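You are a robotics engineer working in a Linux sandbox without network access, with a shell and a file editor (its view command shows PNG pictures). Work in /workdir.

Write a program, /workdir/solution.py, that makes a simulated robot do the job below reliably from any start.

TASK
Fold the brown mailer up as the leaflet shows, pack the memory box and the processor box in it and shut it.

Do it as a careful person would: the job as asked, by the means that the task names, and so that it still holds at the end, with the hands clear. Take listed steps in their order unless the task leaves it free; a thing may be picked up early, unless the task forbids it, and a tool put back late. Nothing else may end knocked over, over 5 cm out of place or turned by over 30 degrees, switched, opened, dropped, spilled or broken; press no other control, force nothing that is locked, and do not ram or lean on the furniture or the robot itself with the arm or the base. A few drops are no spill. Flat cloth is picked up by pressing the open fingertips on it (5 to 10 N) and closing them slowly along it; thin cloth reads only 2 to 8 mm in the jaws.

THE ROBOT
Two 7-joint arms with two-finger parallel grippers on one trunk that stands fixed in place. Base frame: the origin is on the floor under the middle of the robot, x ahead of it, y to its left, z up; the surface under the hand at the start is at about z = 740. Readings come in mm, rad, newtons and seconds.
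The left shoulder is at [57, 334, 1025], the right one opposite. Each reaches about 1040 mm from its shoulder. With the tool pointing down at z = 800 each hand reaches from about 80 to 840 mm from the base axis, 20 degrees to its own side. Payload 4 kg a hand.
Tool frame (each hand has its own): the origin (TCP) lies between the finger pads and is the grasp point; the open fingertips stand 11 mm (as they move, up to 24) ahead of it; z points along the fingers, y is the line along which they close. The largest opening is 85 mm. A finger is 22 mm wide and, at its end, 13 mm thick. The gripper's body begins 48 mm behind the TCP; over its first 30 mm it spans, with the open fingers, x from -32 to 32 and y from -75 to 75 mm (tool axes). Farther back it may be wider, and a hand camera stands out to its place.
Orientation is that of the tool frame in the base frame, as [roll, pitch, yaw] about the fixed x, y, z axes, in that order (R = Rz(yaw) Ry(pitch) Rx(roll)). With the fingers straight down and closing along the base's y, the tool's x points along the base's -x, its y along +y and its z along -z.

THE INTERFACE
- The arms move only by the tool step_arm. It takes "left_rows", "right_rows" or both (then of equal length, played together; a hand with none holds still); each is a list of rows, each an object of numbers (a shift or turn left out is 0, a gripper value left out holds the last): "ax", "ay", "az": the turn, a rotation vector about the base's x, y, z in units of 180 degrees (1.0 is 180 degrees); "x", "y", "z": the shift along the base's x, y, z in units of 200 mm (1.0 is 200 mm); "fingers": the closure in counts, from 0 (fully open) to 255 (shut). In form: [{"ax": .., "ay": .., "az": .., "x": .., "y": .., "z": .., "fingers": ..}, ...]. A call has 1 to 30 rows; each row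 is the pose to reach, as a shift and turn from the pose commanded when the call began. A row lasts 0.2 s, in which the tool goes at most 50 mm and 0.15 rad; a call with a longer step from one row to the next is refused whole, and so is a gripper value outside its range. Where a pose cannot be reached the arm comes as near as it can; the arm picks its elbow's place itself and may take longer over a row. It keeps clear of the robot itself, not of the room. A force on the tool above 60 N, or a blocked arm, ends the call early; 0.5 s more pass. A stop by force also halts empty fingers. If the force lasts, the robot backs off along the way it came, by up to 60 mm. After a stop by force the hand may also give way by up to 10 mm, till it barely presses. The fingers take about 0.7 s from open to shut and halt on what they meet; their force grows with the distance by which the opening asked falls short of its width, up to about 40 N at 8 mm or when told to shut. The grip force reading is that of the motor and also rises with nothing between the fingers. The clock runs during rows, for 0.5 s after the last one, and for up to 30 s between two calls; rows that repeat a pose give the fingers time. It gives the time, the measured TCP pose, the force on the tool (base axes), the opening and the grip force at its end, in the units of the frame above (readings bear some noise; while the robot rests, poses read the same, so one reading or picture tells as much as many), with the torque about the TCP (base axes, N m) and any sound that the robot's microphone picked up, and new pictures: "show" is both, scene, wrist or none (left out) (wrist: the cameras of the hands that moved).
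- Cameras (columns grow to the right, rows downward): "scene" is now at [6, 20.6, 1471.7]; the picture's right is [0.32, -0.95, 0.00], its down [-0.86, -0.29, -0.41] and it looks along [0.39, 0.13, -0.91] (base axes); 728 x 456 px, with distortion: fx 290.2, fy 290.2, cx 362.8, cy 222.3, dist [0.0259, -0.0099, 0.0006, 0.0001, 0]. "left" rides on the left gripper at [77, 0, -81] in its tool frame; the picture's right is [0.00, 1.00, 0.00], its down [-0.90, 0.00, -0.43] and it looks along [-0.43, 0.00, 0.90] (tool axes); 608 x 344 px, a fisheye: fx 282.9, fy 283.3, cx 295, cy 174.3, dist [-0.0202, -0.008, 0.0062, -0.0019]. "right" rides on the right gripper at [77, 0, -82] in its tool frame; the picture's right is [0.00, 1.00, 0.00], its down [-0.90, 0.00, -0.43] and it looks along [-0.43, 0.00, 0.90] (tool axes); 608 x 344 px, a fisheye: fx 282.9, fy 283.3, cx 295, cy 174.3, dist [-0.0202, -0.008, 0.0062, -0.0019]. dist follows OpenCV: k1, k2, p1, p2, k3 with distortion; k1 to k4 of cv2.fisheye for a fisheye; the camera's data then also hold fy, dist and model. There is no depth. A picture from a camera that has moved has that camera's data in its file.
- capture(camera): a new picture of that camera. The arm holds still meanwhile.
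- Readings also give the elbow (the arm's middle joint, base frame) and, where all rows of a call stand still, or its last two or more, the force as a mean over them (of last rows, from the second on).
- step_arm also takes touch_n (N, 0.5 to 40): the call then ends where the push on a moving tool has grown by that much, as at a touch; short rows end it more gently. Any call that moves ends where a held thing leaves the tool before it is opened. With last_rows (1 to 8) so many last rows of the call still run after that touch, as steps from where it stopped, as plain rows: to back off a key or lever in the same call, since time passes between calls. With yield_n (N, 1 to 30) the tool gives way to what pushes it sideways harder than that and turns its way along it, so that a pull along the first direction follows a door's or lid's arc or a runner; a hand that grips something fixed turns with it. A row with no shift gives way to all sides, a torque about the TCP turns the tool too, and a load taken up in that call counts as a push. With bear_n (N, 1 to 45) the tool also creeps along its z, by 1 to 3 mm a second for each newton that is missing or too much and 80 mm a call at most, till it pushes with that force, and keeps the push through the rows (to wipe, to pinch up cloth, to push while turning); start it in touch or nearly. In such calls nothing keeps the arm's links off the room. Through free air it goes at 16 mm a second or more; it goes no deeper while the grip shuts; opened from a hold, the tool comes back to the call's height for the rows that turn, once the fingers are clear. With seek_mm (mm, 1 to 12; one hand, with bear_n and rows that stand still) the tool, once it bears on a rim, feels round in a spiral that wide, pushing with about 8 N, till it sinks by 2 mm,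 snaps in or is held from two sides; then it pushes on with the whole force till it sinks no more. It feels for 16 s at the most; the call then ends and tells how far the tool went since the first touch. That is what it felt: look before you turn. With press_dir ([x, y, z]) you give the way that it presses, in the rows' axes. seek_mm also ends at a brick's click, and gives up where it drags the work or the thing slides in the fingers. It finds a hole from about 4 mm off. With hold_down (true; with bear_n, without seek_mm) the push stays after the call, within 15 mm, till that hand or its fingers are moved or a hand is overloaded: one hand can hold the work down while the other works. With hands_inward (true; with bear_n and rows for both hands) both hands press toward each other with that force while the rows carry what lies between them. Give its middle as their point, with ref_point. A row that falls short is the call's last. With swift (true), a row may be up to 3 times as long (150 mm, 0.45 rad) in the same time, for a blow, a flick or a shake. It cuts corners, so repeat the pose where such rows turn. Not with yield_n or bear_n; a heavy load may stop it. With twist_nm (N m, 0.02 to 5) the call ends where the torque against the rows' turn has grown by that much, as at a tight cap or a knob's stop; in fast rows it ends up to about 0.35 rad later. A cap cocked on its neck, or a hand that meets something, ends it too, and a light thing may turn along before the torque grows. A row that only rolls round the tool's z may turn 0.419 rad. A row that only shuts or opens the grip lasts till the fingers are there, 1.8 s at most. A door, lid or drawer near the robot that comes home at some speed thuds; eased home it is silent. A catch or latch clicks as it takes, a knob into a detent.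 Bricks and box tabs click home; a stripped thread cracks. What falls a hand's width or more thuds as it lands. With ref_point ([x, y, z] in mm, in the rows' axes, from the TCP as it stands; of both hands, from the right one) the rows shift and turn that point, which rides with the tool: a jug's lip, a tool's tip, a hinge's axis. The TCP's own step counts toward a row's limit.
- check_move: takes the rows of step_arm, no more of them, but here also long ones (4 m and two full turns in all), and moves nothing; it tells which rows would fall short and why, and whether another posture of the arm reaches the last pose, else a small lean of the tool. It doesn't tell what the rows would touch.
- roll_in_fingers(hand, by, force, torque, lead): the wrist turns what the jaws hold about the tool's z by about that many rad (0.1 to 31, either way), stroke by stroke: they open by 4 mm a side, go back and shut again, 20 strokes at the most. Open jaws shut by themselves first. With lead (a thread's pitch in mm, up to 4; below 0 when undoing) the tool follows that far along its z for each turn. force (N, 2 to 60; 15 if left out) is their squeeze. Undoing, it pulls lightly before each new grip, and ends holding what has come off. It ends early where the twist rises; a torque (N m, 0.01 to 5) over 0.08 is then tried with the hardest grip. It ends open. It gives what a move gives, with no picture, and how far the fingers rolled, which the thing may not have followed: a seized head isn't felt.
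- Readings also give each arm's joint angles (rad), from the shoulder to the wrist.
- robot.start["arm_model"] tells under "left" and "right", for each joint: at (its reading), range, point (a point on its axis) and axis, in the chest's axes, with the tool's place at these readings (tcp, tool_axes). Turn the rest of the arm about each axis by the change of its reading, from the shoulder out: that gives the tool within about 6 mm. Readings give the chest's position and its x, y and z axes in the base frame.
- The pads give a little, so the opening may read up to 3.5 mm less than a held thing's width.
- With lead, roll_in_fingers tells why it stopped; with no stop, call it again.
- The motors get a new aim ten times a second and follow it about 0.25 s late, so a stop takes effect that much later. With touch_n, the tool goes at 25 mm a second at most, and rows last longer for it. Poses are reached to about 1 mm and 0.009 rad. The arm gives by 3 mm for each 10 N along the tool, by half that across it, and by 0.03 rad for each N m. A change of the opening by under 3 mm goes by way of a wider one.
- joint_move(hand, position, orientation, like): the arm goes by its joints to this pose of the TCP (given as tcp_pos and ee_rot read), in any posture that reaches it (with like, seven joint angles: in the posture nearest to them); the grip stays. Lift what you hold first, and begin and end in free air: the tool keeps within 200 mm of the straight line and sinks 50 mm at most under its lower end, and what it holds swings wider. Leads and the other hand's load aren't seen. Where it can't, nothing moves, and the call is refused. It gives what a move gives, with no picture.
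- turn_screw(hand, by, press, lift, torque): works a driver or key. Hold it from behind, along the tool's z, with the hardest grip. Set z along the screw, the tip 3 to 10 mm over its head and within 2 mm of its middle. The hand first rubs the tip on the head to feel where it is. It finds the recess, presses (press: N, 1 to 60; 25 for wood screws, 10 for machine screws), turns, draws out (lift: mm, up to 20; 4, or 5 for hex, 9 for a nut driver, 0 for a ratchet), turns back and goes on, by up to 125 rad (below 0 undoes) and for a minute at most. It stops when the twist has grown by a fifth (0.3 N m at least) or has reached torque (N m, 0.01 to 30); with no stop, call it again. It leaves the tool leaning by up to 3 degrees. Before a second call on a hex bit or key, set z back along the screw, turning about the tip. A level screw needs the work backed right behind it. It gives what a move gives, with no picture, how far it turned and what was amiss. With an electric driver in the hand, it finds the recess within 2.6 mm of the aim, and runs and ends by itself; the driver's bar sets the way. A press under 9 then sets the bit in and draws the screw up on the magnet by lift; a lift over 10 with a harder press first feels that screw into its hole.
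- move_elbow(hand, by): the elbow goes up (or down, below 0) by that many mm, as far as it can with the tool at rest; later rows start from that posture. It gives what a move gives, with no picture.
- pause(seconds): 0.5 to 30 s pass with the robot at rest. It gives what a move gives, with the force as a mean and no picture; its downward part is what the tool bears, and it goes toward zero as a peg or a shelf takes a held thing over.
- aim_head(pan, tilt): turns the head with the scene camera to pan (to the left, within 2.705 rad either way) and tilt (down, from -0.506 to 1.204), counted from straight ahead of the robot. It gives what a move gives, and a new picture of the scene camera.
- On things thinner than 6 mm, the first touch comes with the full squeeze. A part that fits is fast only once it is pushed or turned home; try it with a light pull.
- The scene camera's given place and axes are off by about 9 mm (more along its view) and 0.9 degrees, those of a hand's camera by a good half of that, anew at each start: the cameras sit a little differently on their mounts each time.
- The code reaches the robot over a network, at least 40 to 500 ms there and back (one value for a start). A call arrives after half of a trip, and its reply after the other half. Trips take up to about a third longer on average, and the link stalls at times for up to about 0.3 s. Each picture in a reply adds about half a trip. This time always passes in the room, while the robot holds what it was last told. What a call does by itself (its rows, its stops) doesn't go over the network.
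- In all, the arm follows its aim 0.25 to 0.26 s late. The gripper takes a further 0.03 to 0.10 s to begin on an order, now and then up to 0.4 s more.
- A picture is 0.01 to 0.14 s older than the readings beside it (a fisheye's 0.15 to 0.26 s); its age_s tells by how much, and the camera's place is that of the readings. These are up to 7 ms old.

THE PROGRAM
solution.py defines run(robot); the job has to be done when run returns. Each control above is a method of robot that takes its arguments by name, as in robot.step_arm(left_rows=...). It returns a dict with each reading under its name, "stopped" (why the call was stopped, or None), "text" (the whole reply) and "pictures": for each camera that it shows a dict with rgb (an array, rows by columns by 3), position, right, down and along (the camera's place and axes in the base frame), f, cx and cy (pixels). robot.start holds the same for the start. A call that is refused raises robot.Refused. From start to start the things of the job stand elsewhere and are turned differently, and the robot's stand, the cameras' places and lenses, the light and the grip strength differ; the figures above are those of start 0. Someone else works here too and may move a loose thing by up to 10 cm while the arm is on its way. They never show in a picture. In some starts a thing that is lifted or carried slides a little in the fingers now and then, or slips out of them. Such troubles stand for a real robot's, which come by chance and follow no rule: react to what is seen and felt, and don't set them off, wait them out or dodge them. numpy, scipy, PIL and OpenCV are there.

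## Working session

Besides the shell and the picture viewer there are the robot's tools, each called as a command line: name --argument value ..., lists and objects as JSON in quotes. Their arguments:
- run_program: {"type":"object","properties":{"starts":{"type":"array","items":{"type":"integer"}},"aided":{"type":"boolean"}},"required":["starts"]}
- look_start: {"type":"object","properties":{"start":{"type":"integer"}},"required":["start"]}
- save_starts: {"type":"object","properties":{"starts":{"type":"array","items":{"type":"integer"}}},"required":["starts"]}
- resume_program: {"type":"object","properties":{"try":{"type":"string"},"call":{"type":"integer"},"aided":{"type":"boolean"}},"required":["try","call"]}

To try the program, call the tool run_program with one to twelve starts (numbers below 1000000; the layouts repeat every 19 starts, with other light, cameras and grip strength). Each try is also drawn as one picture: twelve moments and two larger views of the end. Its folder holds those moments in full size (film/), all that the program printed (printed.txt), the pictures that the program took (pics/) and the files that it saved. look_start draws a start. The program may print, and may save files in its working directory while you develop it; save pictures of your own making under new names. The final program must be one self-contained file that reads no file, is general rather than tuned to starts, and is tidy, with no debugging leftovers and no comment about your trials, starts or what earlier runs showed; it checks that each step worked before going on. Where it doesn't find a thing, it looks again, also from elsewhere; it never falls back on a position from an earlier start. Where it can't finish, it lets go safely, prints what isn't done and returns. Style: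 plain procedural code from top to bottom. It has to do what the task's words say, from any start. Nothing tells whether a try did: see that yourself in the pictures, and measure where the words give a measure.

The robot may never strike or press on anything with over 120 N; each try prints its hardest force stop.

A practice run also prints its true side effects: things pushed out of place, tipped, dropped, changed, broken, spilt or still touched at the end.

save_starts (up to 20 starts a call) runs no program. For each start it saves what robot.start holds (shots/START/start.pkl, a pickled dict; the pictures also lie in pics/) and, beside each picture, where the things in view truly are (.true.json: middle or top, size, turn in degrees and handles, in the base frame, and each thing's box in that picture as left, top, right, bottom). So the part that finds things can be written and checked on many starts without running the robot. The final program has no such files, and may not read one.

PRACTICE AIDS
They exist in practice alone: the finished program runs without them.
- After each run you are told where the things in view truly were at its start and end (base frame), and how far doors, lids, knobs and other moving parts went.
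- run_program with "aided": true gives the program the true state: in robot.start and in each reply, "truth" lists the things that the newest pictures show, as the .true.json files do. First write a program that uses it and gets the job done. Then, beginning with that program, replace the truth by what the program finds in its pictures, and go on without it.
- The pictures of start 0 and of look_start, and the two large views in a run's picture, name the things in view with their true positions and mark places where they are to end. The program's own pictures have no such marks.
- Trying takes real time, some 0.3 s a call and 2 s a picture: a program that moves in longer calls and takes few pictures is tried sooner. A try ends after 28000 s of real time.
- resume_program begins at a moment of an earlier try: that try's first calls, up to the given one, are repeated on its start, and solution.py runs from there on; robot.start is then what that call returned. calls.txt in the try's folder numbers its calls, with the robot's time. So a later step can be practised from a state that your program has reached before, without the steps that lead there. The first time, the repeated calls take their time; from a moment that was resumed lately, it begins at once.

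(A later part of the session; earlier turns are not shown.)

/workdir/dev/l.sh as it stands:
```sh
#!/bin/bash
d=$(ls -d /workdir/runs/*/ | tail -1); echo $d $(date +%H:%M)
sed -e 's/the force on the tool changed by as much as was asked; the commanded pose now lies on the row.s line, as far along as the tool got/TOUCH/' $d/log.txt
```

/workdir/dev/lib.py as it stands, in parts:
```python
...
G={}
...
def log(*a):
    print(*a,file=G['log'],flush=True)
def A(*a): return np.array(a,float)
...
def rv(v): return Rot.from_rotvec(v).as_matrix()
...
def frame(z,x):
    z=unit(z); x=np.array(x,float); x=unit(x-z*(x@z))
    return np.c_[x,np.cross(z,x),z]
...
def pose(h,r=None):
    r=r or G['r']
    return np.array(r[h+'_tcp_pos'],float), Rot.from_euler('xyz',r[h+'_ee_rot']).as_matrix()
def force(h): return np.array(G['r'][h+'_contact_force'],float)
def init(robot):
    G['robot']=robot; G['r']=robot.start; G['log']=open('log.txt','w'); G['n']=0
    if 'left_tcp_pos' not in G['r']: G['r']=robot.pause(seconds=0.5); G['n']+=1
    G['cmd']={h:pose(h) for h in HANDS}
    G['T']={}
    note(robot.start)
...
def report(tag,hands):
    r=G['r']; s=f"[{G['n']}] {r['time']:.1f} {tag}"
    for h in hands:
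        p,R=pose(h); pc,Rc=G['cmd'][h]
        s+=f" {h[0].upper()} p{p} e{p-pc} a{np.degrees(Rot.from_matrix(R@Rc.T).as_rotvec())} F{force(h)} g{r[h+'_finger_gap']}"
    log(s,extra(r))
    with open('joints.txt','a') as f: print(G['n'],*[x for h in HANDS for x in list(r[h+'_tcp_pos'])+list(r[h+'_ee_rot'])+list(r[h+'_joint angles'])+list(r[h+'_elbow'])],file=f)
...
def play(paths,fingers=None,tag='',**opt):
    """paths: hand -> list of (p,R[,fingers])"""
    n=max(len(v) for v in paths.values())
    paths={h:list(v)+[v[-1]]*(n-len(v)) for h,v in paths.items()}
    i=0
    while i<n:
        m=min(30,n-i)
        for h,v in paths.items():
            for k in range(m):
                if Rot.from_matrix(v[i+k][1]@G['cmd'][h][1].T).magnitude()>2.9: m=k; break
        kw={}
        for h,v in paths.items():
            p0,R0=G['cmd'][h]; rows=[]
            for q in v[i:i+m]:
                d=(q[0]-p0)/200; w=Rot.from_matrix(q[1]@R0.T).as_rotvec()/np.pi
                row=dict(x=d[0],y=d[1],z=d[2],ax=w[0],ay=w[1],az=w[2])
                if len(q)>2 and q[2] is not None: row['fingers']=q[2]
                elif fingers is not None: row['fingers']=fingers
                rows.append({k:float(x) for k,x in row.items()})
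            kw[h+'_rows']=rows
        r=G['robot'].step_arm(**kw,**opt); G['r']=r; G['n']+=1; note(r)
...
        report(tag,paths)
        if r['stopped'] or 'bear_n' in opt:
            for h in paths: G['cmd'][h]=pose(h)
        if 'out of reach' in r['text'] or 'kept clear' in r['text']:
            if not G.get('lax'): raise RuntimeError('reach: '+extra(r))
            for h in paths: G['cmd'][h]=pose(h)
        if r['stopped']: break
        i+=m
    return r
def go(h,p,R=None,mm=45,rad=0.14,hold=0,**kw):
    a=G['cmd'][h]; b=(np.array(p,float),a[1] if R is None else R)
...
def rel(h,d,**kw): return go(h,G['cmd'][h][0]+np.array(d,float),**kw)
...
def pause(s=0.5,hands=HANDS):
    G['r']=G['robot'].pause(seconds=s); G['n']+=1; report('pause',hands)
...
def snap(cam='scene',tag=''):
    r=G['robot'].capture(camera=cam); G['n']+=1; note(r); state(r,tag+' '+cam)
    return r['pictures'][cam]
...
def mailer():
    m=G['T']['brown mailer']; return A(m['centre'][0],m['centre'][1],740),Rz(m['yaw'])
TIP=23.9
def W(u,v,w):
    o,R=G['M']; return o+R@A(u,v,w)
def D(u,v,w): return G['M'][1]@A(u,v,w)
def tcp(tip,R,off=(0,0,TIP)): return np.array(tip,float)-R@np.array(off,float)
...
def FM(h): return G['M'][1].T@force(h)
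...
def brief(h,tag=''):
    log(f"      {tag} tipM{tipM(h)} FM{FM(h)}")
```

run_program --starts '[0]' --aided true

```text
start 0: the program ran to its end; ended at 44 s after 26 calls; force stops 0; side effects: mailer is still touched; picture: runs/011_start0/film.png
truly, at the start (base frame, mm): brown mailer middle [383.0, -87.0, 741.0], turned -55.0 degrees; memory box middle [308.0, 270.0, 748.0], turned -96.0 degrees; brown mailer inside top [386.0, -84.0, 742.0], turned -55.0 degrees; processor box middle [418.0, 173.0, 748.0], turned 90.0 degrees; brown mailer right back ear middle [507.0, -128.0, 741.0], turned to 0.0 degrees (shut 90.0, open 0.0); brown mailer right wall top middle [466.0, -204.0, 741.0], turned to -0.0 degrees (shut 90.0, open 0.0); brown mailer right inner wall middle [483.0, -228.0, 741.0], turned to -0.0 degrees (shut 90.0, open 0.0); brown mailer right outer wall middle [448.0, -180.0, 741.0], turned to -0.0 degrees (shut 90.0, open 0.0); brown mailer right lid wing middle [568.0, -75.0, 741.0], turned to 0.0 degrees (shut 90.0, open 0.0); brown mailer right front ear middle [380.0, -217.0, 741.0], turned to -0.0 degrees (shut 90.0, open 0.0); brown mailer back wall middle [447.0, -41.0, 741.0], turned to -0.0 degrees (shut 90.0, open 0.0); brown mailer lid middle [511.0, 4.0, 741.0], turned to -0.0 degrees (shut 90.0, open 0.0); brown mailer front wall middle [318.0, -132.0, 741.0], turned to 0.0 degrees (shut 90.0, open 0.0); key switch middle [439.0, 424.0, 756.0], turned -90.0 degrees; rubber stamp middle [635.0, 265.0, 779.0], turned -100.0 degrees; key switch middle [395.0, 424.0, 756.0], turned -90.0 degrees
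truly, at the end (base frame, mm): brown mailer middle [388.0, -88.0, 741.0], turned -55.0 degrees; memory box middle [308.0, 270.0, 748.0], turned -96.0 degrees; brown mailer inside top [391.0, -85.0, 742.0], turned -55.0 degrees; processor box middle [418.0, 173.0, 748.0], turned 90.0 degrees; brown mailer back wall middle [453.0, -42.0, 741.0], turned to 0.3 degrees (shut 90.0, open 0.0); brown mailer front wall middle [324.0, -132.0, 746.0], turned to 9.5 degrees (shut 90.0, open 0.0); brown mailer right back ear middle [512.0, -130.0, 741.0], turned to 0.1 degrees (shut 90.0, open 0.0); brown mailer right outer wall middle [453.0, -181.0, 741.0], turned to 0.3 degrees (shut 90.0, open 0.0); brown mailer right front ear middle [385.0, -218.0, 745.0], turned to 0.0 degrees (shut 90.0, open 0.0); brown mailer right wall top middle [471.0, -206.0, 741.0], turned to -0.0 degrees (shut 90.0, open 0.0); brown mailer lid middle [517.0, 2.0, 741.0], turned to -0.3 degrees (shut 90.0, open 0.0); brown mailer right lid wing middle [574.0, -78.0, 741.0], turned to 0.0 degrees (shut 90.0, open 0.0); brown mailer left front ear middle [265.0, -45.0, 745.0], turned to 0.0 degrees (shut 90.0, open 0.0); brown mailer left back ear middle [391.0, 43.0, 741.0], turned to 0.0 degrees (shut 90.0, open 0.0); brown mailer right inner wall middle [488.0, -230.0, 741.0], turned to -0.0 degrees (shut 90.0, open 0.0); brown mailer left outer wall middle [323.0, 6.0, 741.0], turned to 0.7 degrees (shut 90.0, open 0.0)
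truly, parts that move: brown mailer right back ear turns from 90 (shut) to 0 (open) degrees: 0 at the start, 0 to 0.1 on the way, 0.1 at the end; brown mailer right wall top turns from 90 (shut) to 0 (open) degrees: -0 at the start, -0 to -0 on the way, -0 at the end; brown mailer right inner wall turns from 90 (shut) to 0 (open) degrees: -0 at the start, -0 to -0 on the way, -0 at the end; brown mailer right outer wall turns from 90 (shut) to 0 (open) degrees: -0 at the start, -0 to 0.3 on the way, 0.3 at the end; brown mailer right lid wing turns from 90 (shut) to 0 (open) degrees: 0 at the start, 0 to 0 on the way, 0 at the end; brown mailer right front ear turns from 90 (shut) to 0 (open) degrees: -0 at the start, -0 to -0 on the way, 0 at the end; brown mailer back wall turns from 90 (shut) to 0 (open) degrees: -0 at the start, -0 to 0.3 on the way, 0.3 at the end; brown mailer lid turns from 90 (shut) to 0 (open) degrees: -0 at the start, -0.3 to -0 on the way, -0.3 at the end
```

```bash
cd /workdir; dev/l.sh | grep -v ' R p' | cut -c1-75
```

```text
/workdir/runs/011_start0/ 08:49
[2] 7.2  L p[439.4   2.7 982.3] e[ 1.  -1.3 -0.5] a[ 0.1 -0.1  0. ] F[ 0.5 
[3] 9.4  L p[429.  -91.3 964. ] e[0.4 0.4 0.6] a[ 0.1 -0.1 -0.3] F[ 0.5  0.
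[4] 10.6  L p[427.2 -91.5 842.9] e[-1.4  0.2 -0.5] a[ 0.1  0.  -0.2] F[-0.4
[5] 11.6  L p[428.3 -93.3 774. ] e[-0.3 -1.6 -1.4] a[ 0.2 -0.1 -0.3] F[-0.8
[6] 13.0 touch L p[427.7 -92.8 767.5] e[-0.9 -1.1  9.1] a[ 0.2 -0.1 -0.2] F
[7] 14.4 hold L p[428.2 -93.6 766.7] e[ 0.5 -0.8 -0.8] a[ 0.1 -0.7  0.2] F[
      pre tipM[  28.5 -120.7    0.2] FM[0.9 0.2 0. ]
      pre tipM[  29.7 -118.3    0.3] FM[-0.1  0.3 -0.6]
      pre tipM[  29.7 -117.9    0.2] FM[ 0.1 -3.6  0.8]
      6 tipM[  28.9 -117.8    5. ] FM[ 0.2 -4.6 -0.3]
[15] SEEN  right: ([384.0, -88.0, 741.0], -55.0, 0) F=5 B=0 Lid=-0 Lfe=-0 L
      12 tipM[  29.5 -117.     9.7] FM[-0.8 -5.4 -0.3]
[17] SEEN  right: ([384.0, -88.0, 741.0], -55.0, 0) F=10 B=0 Lid=-0 Lfe=-0 
      20 tipM[  29.4 -114.8   17.9] FM[ 1.  -8.   0.8]
[19] SEEN  right: ([384.0, -89.0, 741.0], -55.0, 0) F=18 B=0 Lid=-0 Lfe=-0 
      30 tipM[  29.6 -110.5   27.3] FM[ 0.3 -7.6  1.2]
[21] SEEN  right: ([384.0, -89.0, 741.0], -55.0, 0) F=28 B=0 Lid=-0 Lfe=-0 
       tipM[  29.7 -111.6   25.7] FM[-0.4 -6.2  1.1]
       tipM[ 29.4 -92.1  26.6] FM[-0.8 -0.5  0.1]
[24] SEEN  right: ([388.0, -87.0, 741.0], -55.0, 0) F=10 B=0 Lid=-0 Lfe=0 L
       tipM[  30.6 -116.3   26. ] FM[-0.4 -0.4 -0.3]
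[26] SEEN  right: ([388.0, -88.0, 741.0], -55.0, 0) F=10 B=0 Lid=-0 Lfe=0 L
```

```bash
cd /workdir; cat > solution.py <<'EOF'
import sys; sys.path.insert(0,'/workdir/dev')
from lib import *
def now(k): return G['T']['brown mailer '+k]['now']
def run(robot):
    init(robot)
    snap('right'); G['M']=mailer()
    h='right'; U=30
    R=G['cmd'][h][1]
    L=55
    prev=28
    for al in (45,):
        p0=G['cmd'][h][0]
        path=[(p0+D(0,L*(np.cos(np.radians(prev))-np.cos(np.radians(x))),L*(np.sin(np.radians(x))-np.sin(np.radians(prev)))),R) for k,x in enumerate(np.linspace(prev,al,9)[1:])]
        play({h:path+[path[-1]]*3}); brief(h,al); snap('right'); prev=al
    z=12
    def at(v,z): return tcp(W(U,v-11,z),R)
    def mv(v,z,s=True):
        go(h,at(-51.2+v,z),mm=4,hold=5); brief(h)
        if s: snap('right')
    mv(-62,40)
    mv(-62,8,0); mv(-25,z); mv(-25,25); mv(-55,25);  mv(-20,25,0); mv(-1,40); mv(-50,40)
    mv(-5,36,0); mv(20,36); mv(-50,36)
    pause(10); snap('right')
    mv(10,36,0); mv(38,32); mv(10,40,0); mv(-50,40)
    pause(10); snap('right')
    pause(30); snap('right')
    pause(30); pause(30); snap('right')
EOF
```

```text
(no output)
```

resume_program --try "011_start0" --call 21 --aided true

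```text
start 0: the program ran to its end; ended at 208 s after 37 calls; force stops 1, the hardest at 60 N; side effects: mailer is still touched; picture: runs/012_start0/film.png
truly, at the start (base frame, mm): brown mailer middle [383.0, -87.0, 741.0], turned -55.0 degrees; memory box middle [308.0, 270.0, 748.0], turned -96.0 degrees; brown mailer inside top [386.0, -84.0, 742.0], turned -55.0 degrees; processor box middle [418.0, 173.0, 748.0], turned 90.0 degrees; brown mailer right back ear middle [507.0, -128.0, 741.0], turned to 0.0 degrees (shut 90.0, open 0.0); brown mailer right wall top middle [466.0, -204.0, 741.0], turned to -0.0 degrees (shut 90.0, open 0.0); brown mailer right inner wall middle [483.0, -228.0, 741.0], turned to -0.0 degrees (shut 90.0, open 0.0); brown mailer right outer wall middle [448.0, -180.0, 741.0], turned to -0.0 degrees (shut 90.0, open 0.0); brown mailer right lid wing middle [568.0, -75.0, 741.0], turned to 0.0 degrees (shut 90.0, open 0.0); brown mailer right front ear middle [380.0, -217.0, 741.0], turned to -0.0 degrees (shut 90.0, open 0.0); brown mailer back wall middle [447.0, -41.0, 741.0], turned to -0.0 degrees (shut 90.0, open 0.0); brown mailer lid middle [511.0, 4.0, 741.0], turned to -0.0 degrees (shut 90.0, open 0.0); brown mailer front wall middle [318.0, -132.0, 741.0], turned to 0.0 degrees (shut 90.0, open 0.0); key switch middle [439.0, 424.0, 756.0], turned -90.0 degrees; rubber stamp middle [635.0, 265.0, 779.0], turned -100.0 degrees; key switch middle [395.0, 424.0, 756.0], turned -90.0 degrees
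truly, at the end (base frame, mm): brown mailer middle [405.0, -77.0, 741.0], turned -55.0 degrees; memory box middle [308.0, 270.0, 748.0], turned -96.0 degrees; brown mailer inside top [409.0, -75.0, 742.0], turned -55.0 degrees; processor box middle [418.0, 173.0, 748.0], turned 90.0 degrees; brown mailer back wall middle [470.0, -31.0, 741.0], turned to 0.0 degrees (shut 90.0, open 0.0); brown mailer front wall middle [343.0, -121.0, 751.0], turned to 21.5 degrees (shut 90.0, open 0.0); brown mailer right outer wall middle [471.0, -170.0, 741.0], turned to 0.0 degrees (shut 90.0, open 0.0); brown mailer right back ear middle [529.0, -119.0, 741.0], turned to 0.1 degrees (shut 90.0, open 0.0); brown mailer right front ear middle [404.0, -207.0, 751.0], turned to -0.0 degrees (shut 90.0, open 0.0); brown mailer right wall top middle [488.0, -195.0, 741.0], turned to -0.0 degrees (shut 90.0, open 0.0); brown mailer right inner wall middle [505.0, -219.0, 741.0], turned to -0.0 degrees (shut 90.0, open 0.0); brown mailer lid middle [534.0, 13.0, 741.0], turned to -0.0 degrees (shut 90.0, open 0.0); brown mailer left outer wall middle [340.0, 16.0, 741.0], turned to 0.1 degrees (shut 90.0, open 0.0); brown mailer left back ear middle [408.0, 54.0, 741.0], turned to 0.2 degrees (shut 90.0, open 0.0); brown mailer left front ear middle [283.0, -34.0, 751.0], turned to -0.0 degrees (shut 90.0, open 0.0); brown mailer right lid wing middle [591.0, -66.0, 741.0], turned to 0.0 degrees (shut 90.0, open 0.0)
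truly, parts that move: brown mailer right back ear turns from 90 (shut) to 0 (open) degrees: 0 at the start, 0 to 0.1 on the way, 0.1 at the end; brown mailer right wall top turns from 90 (shut) to 0 (open) degrees: -0 at the start, -0 to -0 on the way, -0 at the end; brown mailer right inner wall turns from 90 (shut) to 0 (open) degrees: -0 at the start, -0 to -0 on the way, -0 at the end; brown mailer right outer wall turns from 90 (shut) to 0 (open) degrees: -0 at the start, -0 to 0.3 on the way, 0 at the end; brown mailer right lid wing turns from 90 (shut) to 0 (open) degrees: 0 at the start, 0 to 0 on the way, 0 at the end; brown mailer right front ear turns from 90 (shut) to 0 (open) degrees: -0 at the start, -0 to -0 on the way, -0 at the end; brown mailer back wall turns from 90 (shut) to 0 (open) degrees: -0 at the start, -0 to 0.1 on the way, 0 at the end; brown mailer lid turns from 90 (shut) to 0 (open) degrees: -0 at the start, -0.1 to -0 on the way, -0 at the end
```

```bash
cd /workdir; dev/l.sh | grep -v ' R p' | cut -c1-95
```

```text
/workdir/runs/012_start0/ 08:56
[1] SEEN  right: ([384.0, -88.0, 741.0], -55.0, 0) F=29 B=0 Lid=-0 Lfe=-0 Lbe=0 Low=0 Rfe=0 Rbe
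      45 tipM[ 28.8 -99.4  41.7] FM[-0.3 -8.   6.3]
[3] SEEN  right: ([385.0, -88.0, 741.0], -55.0, 0) F=48 B=0 Lid=-0 Lfe=-0 Lbe=0 Low=0 Rfe=0 Rbe
       tipM[  29.  -117.2   39.9] FM[ 1.1  0.1 -0.2]
[5] SEEN  right: ([385.0, -89.0, 741.0], -55.0, 0) F=20 B=0 Lid=-0 Lfe=-0 Lbe=0 Low=0 Rfe=0 Rbe
       tipM[  29.3 -117.2    8.7] FM[ 0.2 -0.2  0.2]
       tipM[ 30.9 -97.   12.7] FM[ 0.6  0.5 -0.8]
[8] SEEN  right: ([402.0, -79.0, 741.0], -55.0, 0) F=22 B=0 Lid=-0 Lfe=-0 Lbe=0 Low=0 Rfe=0 Rbe
       tipM[ 30.3 -88.7  26. ] FM[-0.7 -0.5  0.1]
[10] SEEN  right: ([404.0, -77.0, 741.0], -55.0, 0) F=29 B=0 Lid=-0 Lfe=-0 Lbe=0 Low=0 Rfe=0 Rb
       tipM[  30.3 -117.7   25.5] FM[ 0.5 -0.2 -0.2]
[12] SEEN  right: ([404.0, -77.0, 741.0], -55.0, 0) F=22 B=0 Lid=-0 Lfe=-0 Lbe=0 Low=0 Rfe=0 Rb
       tipM[ 30.  -82.8  26. ] FM[ 0.5  0.  -0.1]
       tipM[ 30.  -63.9  41.4] FM[0.4 1.3 0.3]
[15] SEEN  right: ([404.0, -77.0, 741.0], -55.0, 0) F=22 B=0 Lid=-0 Lfe=-0 Lbe=0 Low=0 Rfe=0 Rb
       tipM[  30.6 -112.5   40.2] FM[-0.4  0.1 -0.1]
[17] SEEN  right: ([404.0, -77.0, 741.0], -55.0, 0) F=22 B=0 Lid=-0 Lfe=-0 Lbe=0 Low=0 Rfe=0 Rb
       tipM[ 29.9 -67.8  36.6] FM[0.4 0.4 0. ]
       tipM[ 29.5 -44.1  36.4] FM[-0.2 -3.9  0.4]
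[20] SEEN  right: ([405.0, -77.0, 741.0], -55.0, 0) F=22 B=0 Lid=-0 Lfe=-0 Lbe=0 Low=0 Rfe=0 Rb
       tipM[  30.2 -112.1   36.2] FM[0.3 1.  0.5]
[22] SEEN  right: ([404.0, -77.0, 741.0], -55.0, 0) F=22 B=0 Lid=-0 Lfe=-0 Lbe=0 Low=0 Rfe=0 Rb
[24] SEEN  right: ([404.0, -77.0, 741.0], -55.0, 0) F=22 B=0 Lid=-0 Lfe=-0 Lbe=0 Low=0 Rfe=0 Rb
       tipM[ 30.9 -53.1  37. ] FM[ 0.1 -0.3  0. ]
       tipM[ 29.8 -30.5  34.5] FM[  0.8 -14.9   7.5]
[27] SEEN  right: ([408.0, -75.0, 741.0], -55.0, 0) F=22 B=0 Lid=-0 Lfe=-0 Lbe=0 Low=0 Rfe=0 Rb
       tipM[ 30.2 -52.4  40.2] FM[-0.2  0.2  0. ]
       tipM[  30.4 -112.3   39.9] FM[ 0.1 -0.2 -0.3]
[30] SEEN  right: ([405.0, -77.0, 741.0], -55.0, 0) F=22 B=0 Lid=-0 Lfe=-0 Lbe=0 Low=0 Rfe=0 Rb
[32] SEEN  right: ([405.0, -77.0, 741.0], -55.0, 0) F=22 B=0 Lid=-0 Lfe=-0 Lbe=0 Low=0 Rfe=0 Rb
[34] SEEN  right: ([405.0, -77.0, 741.0], -55.0, 0) F=22 B=0 Lid=-0 Lfe=-0 Lbe=0 Low=0 Rfe=-0 R
[37] SEEN  right: ([405.0, -77.0, 741.0], -55.0, 0) F=22 B=0 Lid=-0 Lfe=-0 Lbe=0 Low=0 Rfe=-0 R
```

```bash
cd /workdir; head -30 runs/012_start0/calls.txt | tr '\n' ';'; cat > solution.py <<'EOF'
import sys; sys.path.insert(0,'/workdir/dev')
from lib import *
def now(k): return G['T']['brown mailer '+k]['now']
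def run(robot):
    init(robot)
    snap('right'); G['M']=mailer()
    h='right'; U=30
    # holder further back
    Rl=frame(D(0.0,-0.5,-1),D(0,1,0))
    rel('left',[0,0,15]); go('left',tcp(W(U-60,40,15),Rl),Rl); go('left',tcp(W(U-60,40,-5),Rl),mm=3,touch_n=3,tag='touch')
    play({'left':[G['cmd']['left']]*4},bear_n=20,hold_down=True,tag='hold')
    R=frame(D(0,0.6,-1),D(0,-1,0))
    def at(v,z): return tcp(W(U,v,z),R,(-11,0,TIP))
    def mv(v,z,s=True):
        go(h,at(-51.2+v,z),R,mm=5,hold=5); log('   ',v,z,FM(h))
        if s: snap('right')
    mv(-70,40,0); mv(-62,15,0)
    def pol(a,r=40): return -r*np.cos(np.radians(a)),r*np.sin(np.radians(a))+1
    mv(*pol(22),0); mv(*pol(40),0); mv(*pol(60)); mv(*pol(22))
    for A_ in (90,120,150):
        for a in range(60,A_,30): mv(*pol(a),0)
        mv(*pol(A_,40 if A_<140 else 48))
        for a in range(A_-30,60,-30): mv(*pol(a,45),0)
        mv(*pol(30))
    pause(10); snap('right')
    pause(30); snap('right')
    pause(30); pause(30); snap('right')
EOF
```

```text
1 2.0 s step_arm;2 7.2 s step_arm;3 9.3 s step_arm;4 10.5 s step_arm;5 11.4 s step_arm;6 12.9 s step_arm;7 14.3 s step_arm;8 15.4 s step_arm;9 17.3 s step_arm;10 18.8 s step_arm;11 21.0 s step_arm;12 23.1 s step_arm;13 25.3 s step_arm;14 28.0 s step_arm;15 28.1 s capture;16 30.9 s step_arm;17 30.9 s capture;18 33.7 s step_arm;19 33.7 s capture;20 36.5 s step_arm;21 36.5 s capture;22 36.6 s capture;23 39.4 s step_arm;24 39.5 s capture;25 42.3 s step_arm;26 42.3 s capture;27 45.7 s step_arm;28 48.4 s step_arm;29 48.5 s capture;30 50.9 s step_arm;
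```

resume_program --try "012_start0" --call 26 --aided true

```text
start 0: the program crashed; ended at 48 s after 6 calls; force stops 0; side effects: mailer is still touched; picture: runs/013_start0/film.png
truly, at the start (base frame, mm): brown mailer middle [383.0, -87.0, 741.0], turned -55.0 degrees; memory box middle [308.0, 270.0, 748.0], turned -96.0 degrees; brown mailer inside top [386.0, -84.0, 742.0], turned -55.0 degrees; processor box middle [418.0, 173.0, 748.0], turned 90.0 degrees; brown mailer right back ear middle [507.0, -128.0, 741.0], turned to 0.0 degrees (shut 90.0, open 0.0); brown mailer right wall top middle [466.0, -204.0, 741.0], turned to -0.0 degrees (shut 90.0, open 0.0); brown mailer right inner wall middle [483.0, -228.0, 741.0], turned to -0.0 degrees (shut 90.0, open 0.0); brown mailer right outer wall middle [448.0, -180.0, 741.0], turned to -0.0 degrees (shut 90.0, open 0.0); brown mailer right lid wing middle [568.0, -75.0, 741.0], turned to 0.0 degrees (shut 90.0, open 0.0); brown mailer right front ear middle [380.0, -217.0, 741.0], turned to -0.0 degrees (shut 90.0, open 0.0); brown mailer back wall middle [447.0, -41.0, 741.0], turned to -0.0 degrees (shut 90.0, open 0.0); brown mailer lid middle [511.0, 4.0, 741.0], turned to -0.0 degrees (shut 90.0, open 0.0); brown mailer front wall middle [318.0, -132.0, 741.0], turned to 0.0 degrees (shut 90.0, open 0.0); key switch middle [439.0, 424.0, 756.0], turned -90.0 degrees; rubber stamp middle [635.0, 265.0, 779.0], turned -100.0 degrees; key switch middle [395.0, 424.0, 756.0], turned -90.0 degrees
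truly, at the end (base frame, mm): brown mailer middle [366.0, -55.0, 741.0], turned -56.0 degrees; memory box middle [308.0, 270.0, 748.0], turned -96.0 degrees; brown mailer inside top [370.0, -53.0, 742.0], turned -56.0 degrees; processor box middle [416.0, 177.0, 748.0], turned 92.0 degrees; brown mailer back wall middle [432.0, -10.0, 741.0], turned to 0.0 degrees (shut 90.0, open 0.0); brown mailer right front ear middle [364.0, -185.0, 750.0], turned to 0.0 degrees (shut 90.0, open 0.0); brown mailer front wall middle [303.0, -98.0, 751.0], turned to 20.4 degrees (shut 90.0, open 0.0); brown mailer right back ear middle [490.0, -98.0, 741.0], turned to 0.1 degrees (shut 90.0, open 0.0); brown mailer right outer wall middle [431.0, -149.0, 741.0], turned to 0.1 degrees (shut 90.0, open 0.0); brown mailer lid middle [496.0, 34.0, 741.0], turned to -0.0 degrees (shut 90.0, open 0.0); brown mailer left back ear middle [371.0, 76.0, 741.0], turned to 0.1 degrees (shut 90.0, open 0.0); brown mailer left outer wall middle [302.0, 39.0, 741.0], turned to 0.1 degrees (shut 90.0, open 0.0); brown mailer right wall top middle [448.0, -174.0, 741.0], turned to 0.0 degrees (shut 90.0, open 0.0); brown mailer right lid wing middle [552.0, -47.0, 741.0], turned to 0.1 degrees (shut 90.0, open 0.0); brown mailer left lid wing middle [441.0, 115.0, 741.0], turned to 0.5 degrees (shut 90.0, open 0.0); brown mailer left wall top middle [285.0, 64.0, 741.0], turned to -0.1 degrees (shut 90.0, open 0.0)
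truly, parts that move: brown mailer right back ear turns from 90 (shut) to 0 (open) degrees: 0 at the start, 0 to 0.1 on the way, 0.1 at the end; brown mailer right wall top turns from 90 (shut) to 0 (open) degrees: -0 at the start, -0 to -0 on the way, 0 at the end; brown mailer right inner wall turns from 90 (shut) to 0 (open) degrees: -0 at the start, -0 to -0 on the way, -0 at the end; brown mailer right outer wall turns from 90 (shut) to 0 (open) degrees: -0 at the start, -0 to 0.2 on the way, 0.1 at the end; brown mailer right lid wing turns from 90 (shut) to 0 (open) degrees: 0 at the start, 0 to 0.1 on the way, 0.1 at the end; brown mailer right front ear turns from 90 (shut) to 0 (open) degrees: -0 at the start, -0 to -0 on the way, 0 at the end; brown mailer back wall turns from 90 (shut) to 0 (open) degrees: -0 at the start, -0 to 0.1 on the way, 0 at the end; brown mailer lid turns from 90 (shut) to 0 (open) degrees: -0 at the start, -0.1 to -0 on the way, -0 at the end
Traceback (most recent call last):
  File "solution.py", line 17, in run
    mv(-70,40,0); mv(-62,15,0)
    ~~^^^^^^^^^^
  File "solution.py", line 15, in mv
    go(h,at(-51.2+v,z),R,mm=5,hold=5); log('   ',v,z,FM(h))
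    ~~^^^^^^^^^^^^^^^^^^^^^^^^^^^^^^^
  File "/workdir/dev/lib.py", line 92, in go
    return play({h:interp(a,b,mm,rad,h=h)+[b]*hold},**kw)
  File "/workdir/dev/lib.py", line 85, in play
    if not G.get('lax'): raise RuntimeError('reach: '+extra(r))
                         ^^^^^^^^^^^^^^^^^^^^^^^^^^^^^^^^^^^^^^
RuntimeError: reach: right hand out of reach, approached as far as the arm can: row 3 (row 3: joint 4 at its end (1 is at the shoulder); short by 5.0 mm and 0.087 rad)
```

```bash
cd /workdir; dev/l.sh | grep -v ' R p' | cut -c1-95
```

```text
/workdir/runs/013_start0/ 08:58
[1] SEEN  right: ([385.0, -89.0, 741.0], -55.0, 0) F=20 B=0 Lid=-0 Lfe=-0 Lbe=0 Low=0 Rfe=0 Rbe
[2] 43.2  L p[428.7 -94.6 767.4] e[ -1.6   0.1 -14.4] a[ 0.1  0.6 -0.2] F[ 1.5 -0.3  5.1] g0.0 
[3] 44.2  L p[409.8 -39.6 767.8] e[ 0.5 -4.2 -8.6] a[-0.8 -0.3 -0.3] F[ 4.6 -4.6 18.9] g0.0 
[4] 45.2 touch L p[409.6 -38.6 768.1] e[ 0.3 -3.2 11.7] a[-0.8 -0.  -0.2] F[0.8 0.6 2.9] g0.0 s
[5] 46.5 hold L p[409.3 -39.  767.5] e[-0.3 -0.4 -0.6] a[ 0.1 -0.5  0.1] F[ 2.2  8.1 20.1] g0.0
```

```bash
cd /workdir; python3 - <<'EOF'
s=open('dev/lib.py').read()
s=s.replace("""        for h,v in paths.items(): G['cmd'][h]=v[i:i+m][-1][:2]
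        report(tag,paths)
        if r['stopped'] or 'bear_n' in opt:
            for h in paths: G['cmd'][h]=pose(h)
""","""        for h,v in paths.items():
            pts=[G['cmd'][h]]+[q[:2] for q in v[i:i+m]]
            G['cmd'][h]=pts[-1]
            if r['stopped'] and "on the row's line" in r['text']:
                p=pose(h)[0]; best=None
                for a,b in zip(pts,pts[1:]):
                    d=b[0]-a[0]; t=np.clip((p-a[0])@d/max(d@d,1e-9),0,1); q=a[0]+t*d; e=np.linalg.norm(q-p)
                    if best is None or e<best[0]: best=(e,q,rv(t*Rot.from_matrix(b[1]@a[1].T).as_rotvec())@a[1])
                G['cmd'][h]=best[1:]
            elif r['stopped'] or 'bear_n' in opt: G['cmd'][h]=pose(h)
        report(tag,paths)
""")
s+='''
def now(k): return G['T']['brown mailer '+k]['now']
def hold(h,u,v,R,N=25):
    go(h,tcp(W(u,v,14),R),R,fingers=255)
    rel(h,[0,0,-20],mm=3,touch_n=3,tag='touch')
    rel(h,[0,0,-N*0.33],mm=3,hold=1,tag='hold')
    if abs(force(h)[2]-N)>5: rel(h,[0,0,(force(h)[2]-N)*0.33],mm=3,hold=1,tag='hold')
def edge_lift(h,edge,n,L,top,R,off=11,Fn=8):
    """edge: (u,v) of the edge; n: inward direction in mailer axes"""
    n=A(n[0],n[1],0); t=np.cross([0,0,1],n); e=A(edge[0],edge[1],0)
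    go(h,tcp(W(*(e-n*(off+5)+A(0,0,8))),R),R,fingers=255,hold=1)
    rel(h,[0,0,-14],mm=2,touch_n=2,tag='table')
    rel(h,D(*n*12),mm=1,touch_n=3,tag='edge')
    for k in range(5):
        F=FM(h)
        if abs(-F@n-Fn)<2: break
        rel(h,D(*(t*(F@t)*0.3+n*np.clip((Fn+F@n)*0.3,-2,2))),mm=0.7,hold=3); brief(h,'pre')
    prev=0
    for al in top:
        p0=G['cmd'][h][0]; F=FM(h); Fr=-(F@n)*np.cos(np.radians(prev))+F[2]*np.sin(np.radians(prev))
        c=t*(F@t)*0.3+(n*np.cos(np.radians(prev))-A(0,0,np.sin(np.radians(prev))))*np.clip((Fn-Fr)*0.2,-1,1)
        path=[(p0+D(*(c*(k+1)/8+n*L*(np.cos(np.radians(prev))-np.cos(np.radians(x)))+A(0,0,L*(np.sin(np.radians(x))-np.sin(np.radians(prev)))))),R) for k,x in enumerate(np.linspace(prev,al,9)[1:])]
        play({h:path+[path[-1]]*3}); brief(h,al); prev=al
'''
open('dev/lib.py','w').write(s)
EOF
cat > solution.py <<'EOF'
import sys; sys.path.insert(0,'/workdir/dev')
from lib import *
def run(robot):
    init(robot)
    snap('scene'); G['M']=mailer()
    h='right'; U=30
    R=frame([0,0,-1],D(0,-1,0))
    Rl=frame(D(0.0,-0.5,-1),D(0,1,0))
    go(h,tcp(W(U,-160,160),R),R,fingers=255)
    go('left',tcp(W(U-20,40,160),Rl),Rl,fingers=255)
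    hold('left',U-20,40,Rl)
    edge_lift(h,(U,-106.3),(0,1),55,(6,14,25,42),R); snap('right')
    R=frame(D(0,0.6,-1),D(0,-1,0))
    def at(v,z): return tcp(W(U,v,z),R,(-11,0,TIP))
    def mv(v,z,s=True):
        go(h,at(-51.2+v,z),R,mm=5,hold=5); log('   ',v,z,FM(h))
        if s: snap('right')
    rel(h,D(0,-20,0))
    mv(-70,40); mv(-62,13,0)
    def pol(a,r=40): return -r*np.cos(np.radians(a)),r*np.sin(np.radians(a))+1
    mv(*pol(18),0); mv(*pol(40),0); mv(*pol(60)); mv(*pol(22))
    for A_ in (90,120,150):
        for a in range(60,A_,30): mv(*pol(a),0)
        mv(*pol(A_,40 if A_<140 else 48))
        for a in range(A_-30,60,-30): mv(*pol(a,45),0)
        mv(*pol(30))
    pause(10); snap('right')
    pause(30); snap('right')
    pause(30); pause(30); snap('right')
EOF
```

```text
(no output)
```

run_program --starts '[18]' --aided true

```text
start 18: the program ran to its end; ended at 224 s after 60 calls; force stops 0; side effects: mailer is still touched; picture: runs/014_start18/film.png
truly, at the start (base frame, mm): brown mailer middle [567.0, -51.0, 741.0], turned -25.0 degrees; memory box middle [432.0, 186.0, 748.0], turned 150.0 degrees; brown mailer inside top [569.0, -48.0, 742.0], turned -25.0 degrees; processor box middle [430.0, 279.0, 748.0], turned -81.0 degrees; brown mailer front wall middle [534.0, -123.0, 741.0], turned to 0.0 degrees (shut 90.0, open 0.0); brown mailer left front ear middle [439.0, -78.0, 741.0], turned to -0.0 degrees (shut 90.0, open 0.0); brown mailer left outer wall middle [463.0, -4.0, 741.0], turned to -0.0 degrees (shut 90.0, open 0.0); brown mailer right front ear middle [631.0, -165.0, 741.0], turned to -0.0 degrees (shut 90.0, open 0.0); brown mailer left lid wing middle [543.0, 133.0, 741.0], turned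 to 0.0 degrees (shut 90.0, open 0.0); brown mailer back wall middle [600.0, 21.0, 741.0], turned to -0.0 degrees (shut 90.0, open 0.0); brown mailer right outer wall middle [671.0, -98.0, 741.0], turned to -0.0 degrees (shut 90.0, open 0.0); key switch middle [539.0, 424.0, 756.0], turned -90.0 degrees; brown mailer left wall top middle [436.0, 9.0, 741.0], turned to -0.0 degrees (shut 90.0, open 0.0); key switch middle [495.0, 424.0, 756.0], turned -90.0 degrees; key switch middle [451.0, 424.0, 756.0], turned -90.0 degrees; brown mailer left back ear middle [503.0, 63.0, 741.0], turned to 0.0 degrees (shut 90.0, open 0.0)
truly, at the end (base frame, mm): brown mailer middle [572.0, -38.0, 741.0], turned -24.0 degrees; memory box middle [432.0, 186.0, 748.0], turned 150.0 degrees; brown mailer inside top [574.0, -35.0, 742.0], turned -24.0 degrees; processor box middle [430.0, 279.0, 748.0], turned -81.0 degrees; brown mailer back wall middle [604.0, 34.0, 741.0], turned to -0.0 degrees (shut 90.0, open 0.0); brown mailer front wall middle [541.0, -110.0, 741.0], turned to -0.0 degrees (shut 90.0, open 0.0); brown mailer right front ear middle [638.0, -151.0, 741.0], turned to -0.0 degrees (shut 90.0, open 0.0); brown mailer right back ear middle [700.0, -10.0, 741.0], turned to 0.0 degrees (shut 90.0, open 0.0); brown mailer right outer wall middle [677.0, -84.0, 741.0], turned to 0.0 degrees (shut 90.0, open 0.0); brown mailer lid middle [635.0, 105.0, 741.0], turned to 0.0 degrees (shut 90.0, open 0.0); brown mailer left back ear middle [507.0, 75.0, 741.0], turned to 0.0 degrees (shut 90.0, open 0.0); brown mailer left outer wall middle [468.0, 8.0, 741.0], turned to -0.0 degrees (shut 90.0, open 0.0); brown mailer right wall top middle [704.0, -96.0, 741.0], turned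 to -0.0 degrees (shut 90.0, open 0.0); brown mailer left front ear middle [444.0, -67.0, 741.0], turned to 0.0 degrees (shut 90.0, open 0.0); brown mailer right lid wing middle [726.0, 67.0, 741.0], turned to 0.0 degrees (shut 90.0, open 0.0); brown mailer left wall top middle [440.0, 20.0, 741.0], turned to 0.0 degrees (shut 90.0, open 0.0)
truly, parts that move: brown mailer front wall turns from 90 (shut) to 0 (open) degrees: 0 at the start, 0 to 0 on the way, -0 at the end; brown mailer left front ear turns from 90 (shut) to 0 (open) degrees: -0 at the start, -0 to -0 on the way, 0 at the end; brown mailer left outer wall turns from 90 (shut) to 0 (open) degrees: -0 at the start, -0 to -0 on the way, -0 at the end; brown mailer right front ear turns from 90 (shut) to 0 (open) degrees: -0 at the start, -0 to -0 on the way, -0 at the end; brown mailer left lid wing turns from 90 (shut) to 0 (open) degrees: 0 at the start, 0 to 0 on the way, 0 at the end; brown mailer back wall turns from 90 (shut) to 0 (open) degrees: -0 at the start, -0 to 0.1 on the way, -0 at the end; brown mailer right outer wall turns from 90 (shut) to 0 (open) degrees: -0 at the start, -0 to -0 on the way, 0 at the end; brown mailer left wall top turns from 90 (shut) to 0 (open) degrees: -0 at the start, -0 to -0 on the way, 0 at the end
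```

```bash
cd /workdir; dev/l.sh | grep -v ' R p' | cut -c1-75
```

```text
/workdir/runs/014_start18/ 09:08
[1] SEEN  scene: ([567.0, -51.0, 741.0], -25.0, 0) F=0 B=-0 Lfe=-0 Lbe=0 Lo
[4] 16.0  L p[577.6  81.9 942.7] e[ 0.2  0.1 -0.2] a[0.  0.3 0.1] F[ 0.6 -0
[5] 19.2  L p[597.7 -10.3 921.2] e[ 0.2 -1.  -0.2] a[0.2 0.1 0.1] F[-0.3 -0
[6] 20.9  L p[598.   -8.  774.6] e[ 0.5  1.3 -0.8] a[ 0.2  0.1 -0.1] F[-0.4
[7] 22.6 touch L p[597.8  -8.8 768. ] e[0.3 0.5 0. ] a[ 0.2  0.  -0.1] F[-0
[8] 24.2 hold L p[598.2  -9.1 767.7] e[0.7 0.2 8. ] a[ 0.1 -0.1 -0.1] F[-4.
[9] 25.5 hold L p[598.2  -9.2 767.6] e[ 0.7  0.1 12.3] a[ 0.1 -0.1 -0. ] F[
      pre tipM[  30.  -111.9    0.1] FM[ 0.3 -0.1  0.7]
      pre tipM[  29.9 -110.6   -0.1] FM[ 0.5 -1.8  2.4]
      pre tipM[  29.9 -108.4   -0.2] FM[ 0.8  0.4 -0.1]
      pre tipM[  30.4 -106.    -0.2] FM[-0.1  0.7 -0.2]
      pre tipM[  29.6 -103.6    0.4] FM[0.  0.4 0.7]
      6 tipM[  29.7 -103.1    5.6] FM[-0.3 -1.1 -0.1]
      14 tipM[  30.3 -100.5   13.5] FM[0.3 0.1 0.4]
      25 tipM[ 30.2 -96.4  22.4] FM[ 0.1  0.2 -0.3]
      42 tipM[ 29.9 -86.7  35.4] FM[-0.4  0.4  0.1]
[22] SEEN  right: ([572.0, -38.0, 741.0], -24.0, 0) F=-0 B=0 Lid=-0 Lfe=0 L
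    -70 40 [-0.  -0.4  0.6]
[25] SEEN  right: ([572.0, -38.0, 741.0], -24.0, 0) F=-0 B=0 Lid=-0 Lfe=0 L
    -62 13 [0.2 0.1 0. ]
    -38.04226065180614 13.360679774997896 [ 0.5  0.6 -0.5]
    -30.64177772475912 26.71150438746157 [0.3 0.3 0. ]
    -20.000000000000004 35.64101615137754 [ 1.4 -0.1 -0.1]
[30] SEEN  right: ([572.0, -38.0, 741.0], -24.0, 0) F=-0 B=0 Lid=-0 Lfe=0 L
    -37.0873541826715 15.98426373663648 [-0.4  0.1  0.3]
[32] SEEN  right: ([572.0, -38.0, 741.0], -24.0, 0) F=-0 B=0 Lid=-0 Lfe=0 L
    -20.000000000000004 35.64101615137754 [ 0.4 -0.2 -0.3]
    -2.4492935982947065e-15 41.0 [0.7 0.3 0.6]
[35] SEEN  right: ([572.0, -38.0, 741.0], -24.0, 0) F=-0 B=0 Lid=-0 Lfe=0 L
    -34.64101615137755 20.999999999999996 [ 0.2  0.6 -0.1]
[37] SEEN  right: ([572.0, -38.0, 741.0], -24.0, 0) F=-0 B=0 Lid=-0 Lfe=0 L
    -20.000000000000004 35.64101615137754 [-0.4 -0.2  0.3]
    -2.4492935982947065e-15 41.0 [-0.1 -0.9  0.3]
    19.999999999999993 35.64101615137755 [ 0.1 -0.2 -0.1]
[41] SEEN  right: ([572.0, -38.0, 741.0], -24.0, 0) F=-0 B=0 Lid=-0 Lfe=0 L
    -2.7554552980815448e-15 46.0 [ 0.4 -1.3  0.4]
    -34.64101615137755 20.999999999999996 [-0.6  0.7  0.4]
[44] SEEN  right: ([572.0, -38.0, 741.0], -24.0, 0) F=-0 B=-0 Lid=0 Lfe=0 L
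    -20.000000000000004 35.64101615137754 [-0.8  0.6  0.8]
    -2.4492935982947065e-15 41.0 [-0.1 -0.2 -0.2]
    19.999999999999993 35.64101615137755 [ 0.5 -0.6  0.1]
    41.569219381653056 24.999999999999996 [ 0.1 -0.4 -0.2]
[49] SEEN  right: ([572.0, -38.0, 741.0], -24.0, 0) F=-0 B=-0 Lid=0 Lfe=0 L
    22.49999999999999 39.97114317029974 [ 0.4 -0.2  0. ]
    -2.7554552980815448e-15 46.0 [ 0.3 -0.2 -0.9]
    -34.64101615137755 20.999999999999996 [1.2 0.  0.3]
[53] SEEN  right: ([572.0, -38.0, 741.0], -24.0, 0) F=-0 B=-0 Lid=0 Lfe=0 L
[55] SEEN  right: ([572.0, -38.0, 741.0], -24.0, 0) F=-0 B=-0 Lid=0 Lfe=0 L
[57] SEEN  right: ([572.0, -38.0, 741.0], -24.0, 0) F=-0 B=-0 Lid=0 Lfe=0 L
[60] SEEN  right: ([572.0, -38.0, 741.0], -24.0, 0) F=-0 B=-0 Lid=0 Lfe=0 L
```

```bash
cd /workdir; dev/l.sh | sed -n 8,22p | cut -c1-175; grep -c . runs/014_start18/calls.txt; stat -c '%y %n' runs/014_start18/{solution.py,log.txt,film.png}
```

```text
[7] 22.6 touch L p[597.8  -8.8 768. ] e[0.3 0.5 0. ] a[ 0.2  0.  -0.1] F[-0.1  0.5  0.8] g0.0 stopped in row 5 (left hand): TOUCH
[8] 24.2 hold L p[598.2  -9.1 767.7] e[0.7 0.2 8. ] a[ 0.1 -0.1 -0.1] F[-4.2  3.3 11.5] g0.0 
[9] 25.5 hold L p[598.2  -9.2 767.6] e[ 0.7  0.1 12.3] a[ 0.1 -0.1 -0. ] F[-4.4  5.4 17.1] g0.0 
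[10] 27.4  R p[ 541.9 -176.3  772.8] e[-0.6 -1.8  0.9] a[-0.1 -0.2  0.2] F[ 0.3  0.5 -0.2] g0.0 
[11] 29.6 table R p[ 541.1 -174.4  764. ] e[-1.4  0.1  0. ] a[-0.  -0.1  0.2] F[-0.1  0.2  0.4] g0.0 stopped in row 7 (right hand): TOUCH
[12] 32.6 edge R p[ 545.4 -166.4  763.8] e[-0.7  0.3 -0.2] a[-0.1 -0.2  0.2] F[-0.7 -0.2  0.6] g0.0 stopped in row 11 (right hand): TOUCH
[13] 34.6  R p[ 546.8 -165.   764. ] e[-0.  -0.1  0. ] a[-0.1 -0.2  0.2] F[ 0.2 -0.2  0.7] g0.0 
      pre tipM[  30.  -111.9    0.1] FM[ 0.3 -0.1  0.7]
[14] 36.6  R p[ 547.3 -163.9  763.8] e[-0.4 -0.8 -0.2] a[-0.1 -0.2  0.2] F[-0.3 -1.9  2.4] g0.0 
      pre tipM[  29.9 -110.6   -0.1] FM[ 0.5 -1.8  2.4]
[15] 38.6  R p[ 548.2 -161.8  763.7] e[-0.5 -0.3 -0.3] a[-0.1 -0.2  0.2] F[ 0.9  0.  -0.1] g0.0 
      pre tipM[  29.9 -108.4   -0.2] FM[ 0.8  0.4 -0.1]
[16] 40.5  R p[ 549.7 -159.9  763.7] e[-0.  -0.1 -0.3] a[-0.1 -0.2  0.2] F[ 0.2  0.7 -0.2] g0.0 
      pre tipM[  30.4 -106.    -0.2] FM[-0.1  0.7 -0.2]
[17] 42.5  R p[ 550.  -157.4  764.3] e[-0.5  0.5  0.3] a[-0.1 -0.2  0.2] F[0.2 0.4 0.7] g0.0 
60
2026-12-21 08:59:32.270582648 +0000 runs/014_start18/solution.py
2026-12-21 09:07:23.650502479 +0000 runs/014_start18/log.txt
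1970-01-01 00:00:00.000000000 +0000 runs/014_start18/film.png
```

```bash
cd /workdir; dev/l.sh | grep pause | head -1| cut -c1-175; awk '{print $1,$2,$3,$4}' runs/014_start18/joints.txt | sed -n 6,20p | tr '\n' ';'; dev/m.py 025_right film/03 film/06 ; ls runs/014_start18/pics | head -20 | tr '\n' ' '
```

```text
[54] 130.9 pause L p[598.5  -9.  768.2] e[ 1.   0.3 12.9] a[ 0.2  0.  -0.1] F[-0.1 -0.2  0.1] g0.0 R p[ 549.4 -160.7  775.8] e[ 0.7  0.5 -0. ] a[-0.2 -0.1  0.3] F[ 0.1 -0.4 -0
7 597.8 -8.8 768.0;8 598.2 -9.1 767.7;9 598.2 -9.2 767.6;10 598.3 -9.2 767.6;11 598.4 -9.3 767.9;12 598.3 -9.1 768.1;13 598.6 -9.0 768.2;14 598.5 -9.1 768.2;15 598.5 -9.0 768.2;16 598.5 -9.1 768.2;17 598.6 -9.1 768.2;18 598.5 -9.0 768.2;19 598.5 -9.0 768.2;20 598.5 -9.0 768.2;21 598.5 -9.1 768.2;['03_43s.png', '06_80s.png'] (1280, 400)
000_left.json 000_left.png 000_right.json 000_right.png 000_scene.json 000_scene.png 001_scene.json 001_scene.png 030_right.json 030_right.png 033_right.json 033_right.png 040_right.json 040_right.png 043_right.json 043_right.png 047_right.json 047_right.png 049_right.json 049_right.png 
```

View /workdir/tmp/a.png

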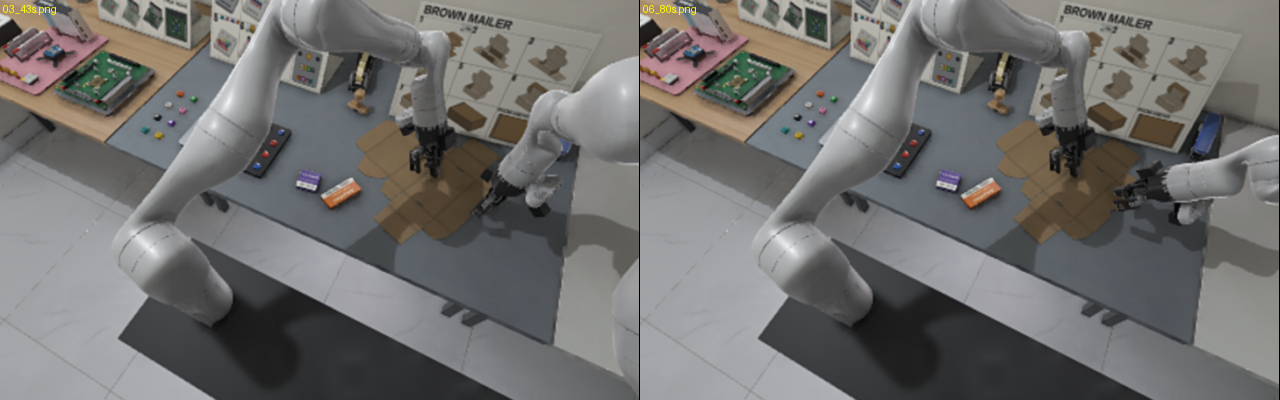

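```bash
cd /workdir; python3 - <<'EOF'
s=open('dev/lib.py').read()
a=s.index("def hold(h"); b=s.index("def edge_lift")
s=s[:a]+'''def hold(h,u,v,R,N=25):
    go(h,tcp(W(u,v,14),R),R,fingers=255)
    rel(h,[0,0,-20],mm=3,touch_n=3,tag='touch')
    play({h:[G['cmd'][h]]*4},bear_n=N,hold_down=True,press_dir=[0,0,-1],tag='hold')
def unhold(h,up=40):
    rel(h,[0,0,up],mm=12,hold=2); G['cmd'][h]=(pose(h)[0],G['cmd'][h][1])
'''+s[b:]
open('dev/lib.py','w').write(s)
s=open('solution.py').read()
s=s.replace("    pause(30); pause(30); snap('right')\n","").replace("pause(30)","pause(20)").replace("    rel(h,D(0,-20,0))\n","    if now('front wall')<20: return\n    rel(h,D(0,-20,0))\n").replace("log('   ',v,z,FM(h))","log('   ',A(v,z),FM(h))")
open('solution.py','w').write(s)
EOF
```

```text
(no output)
```

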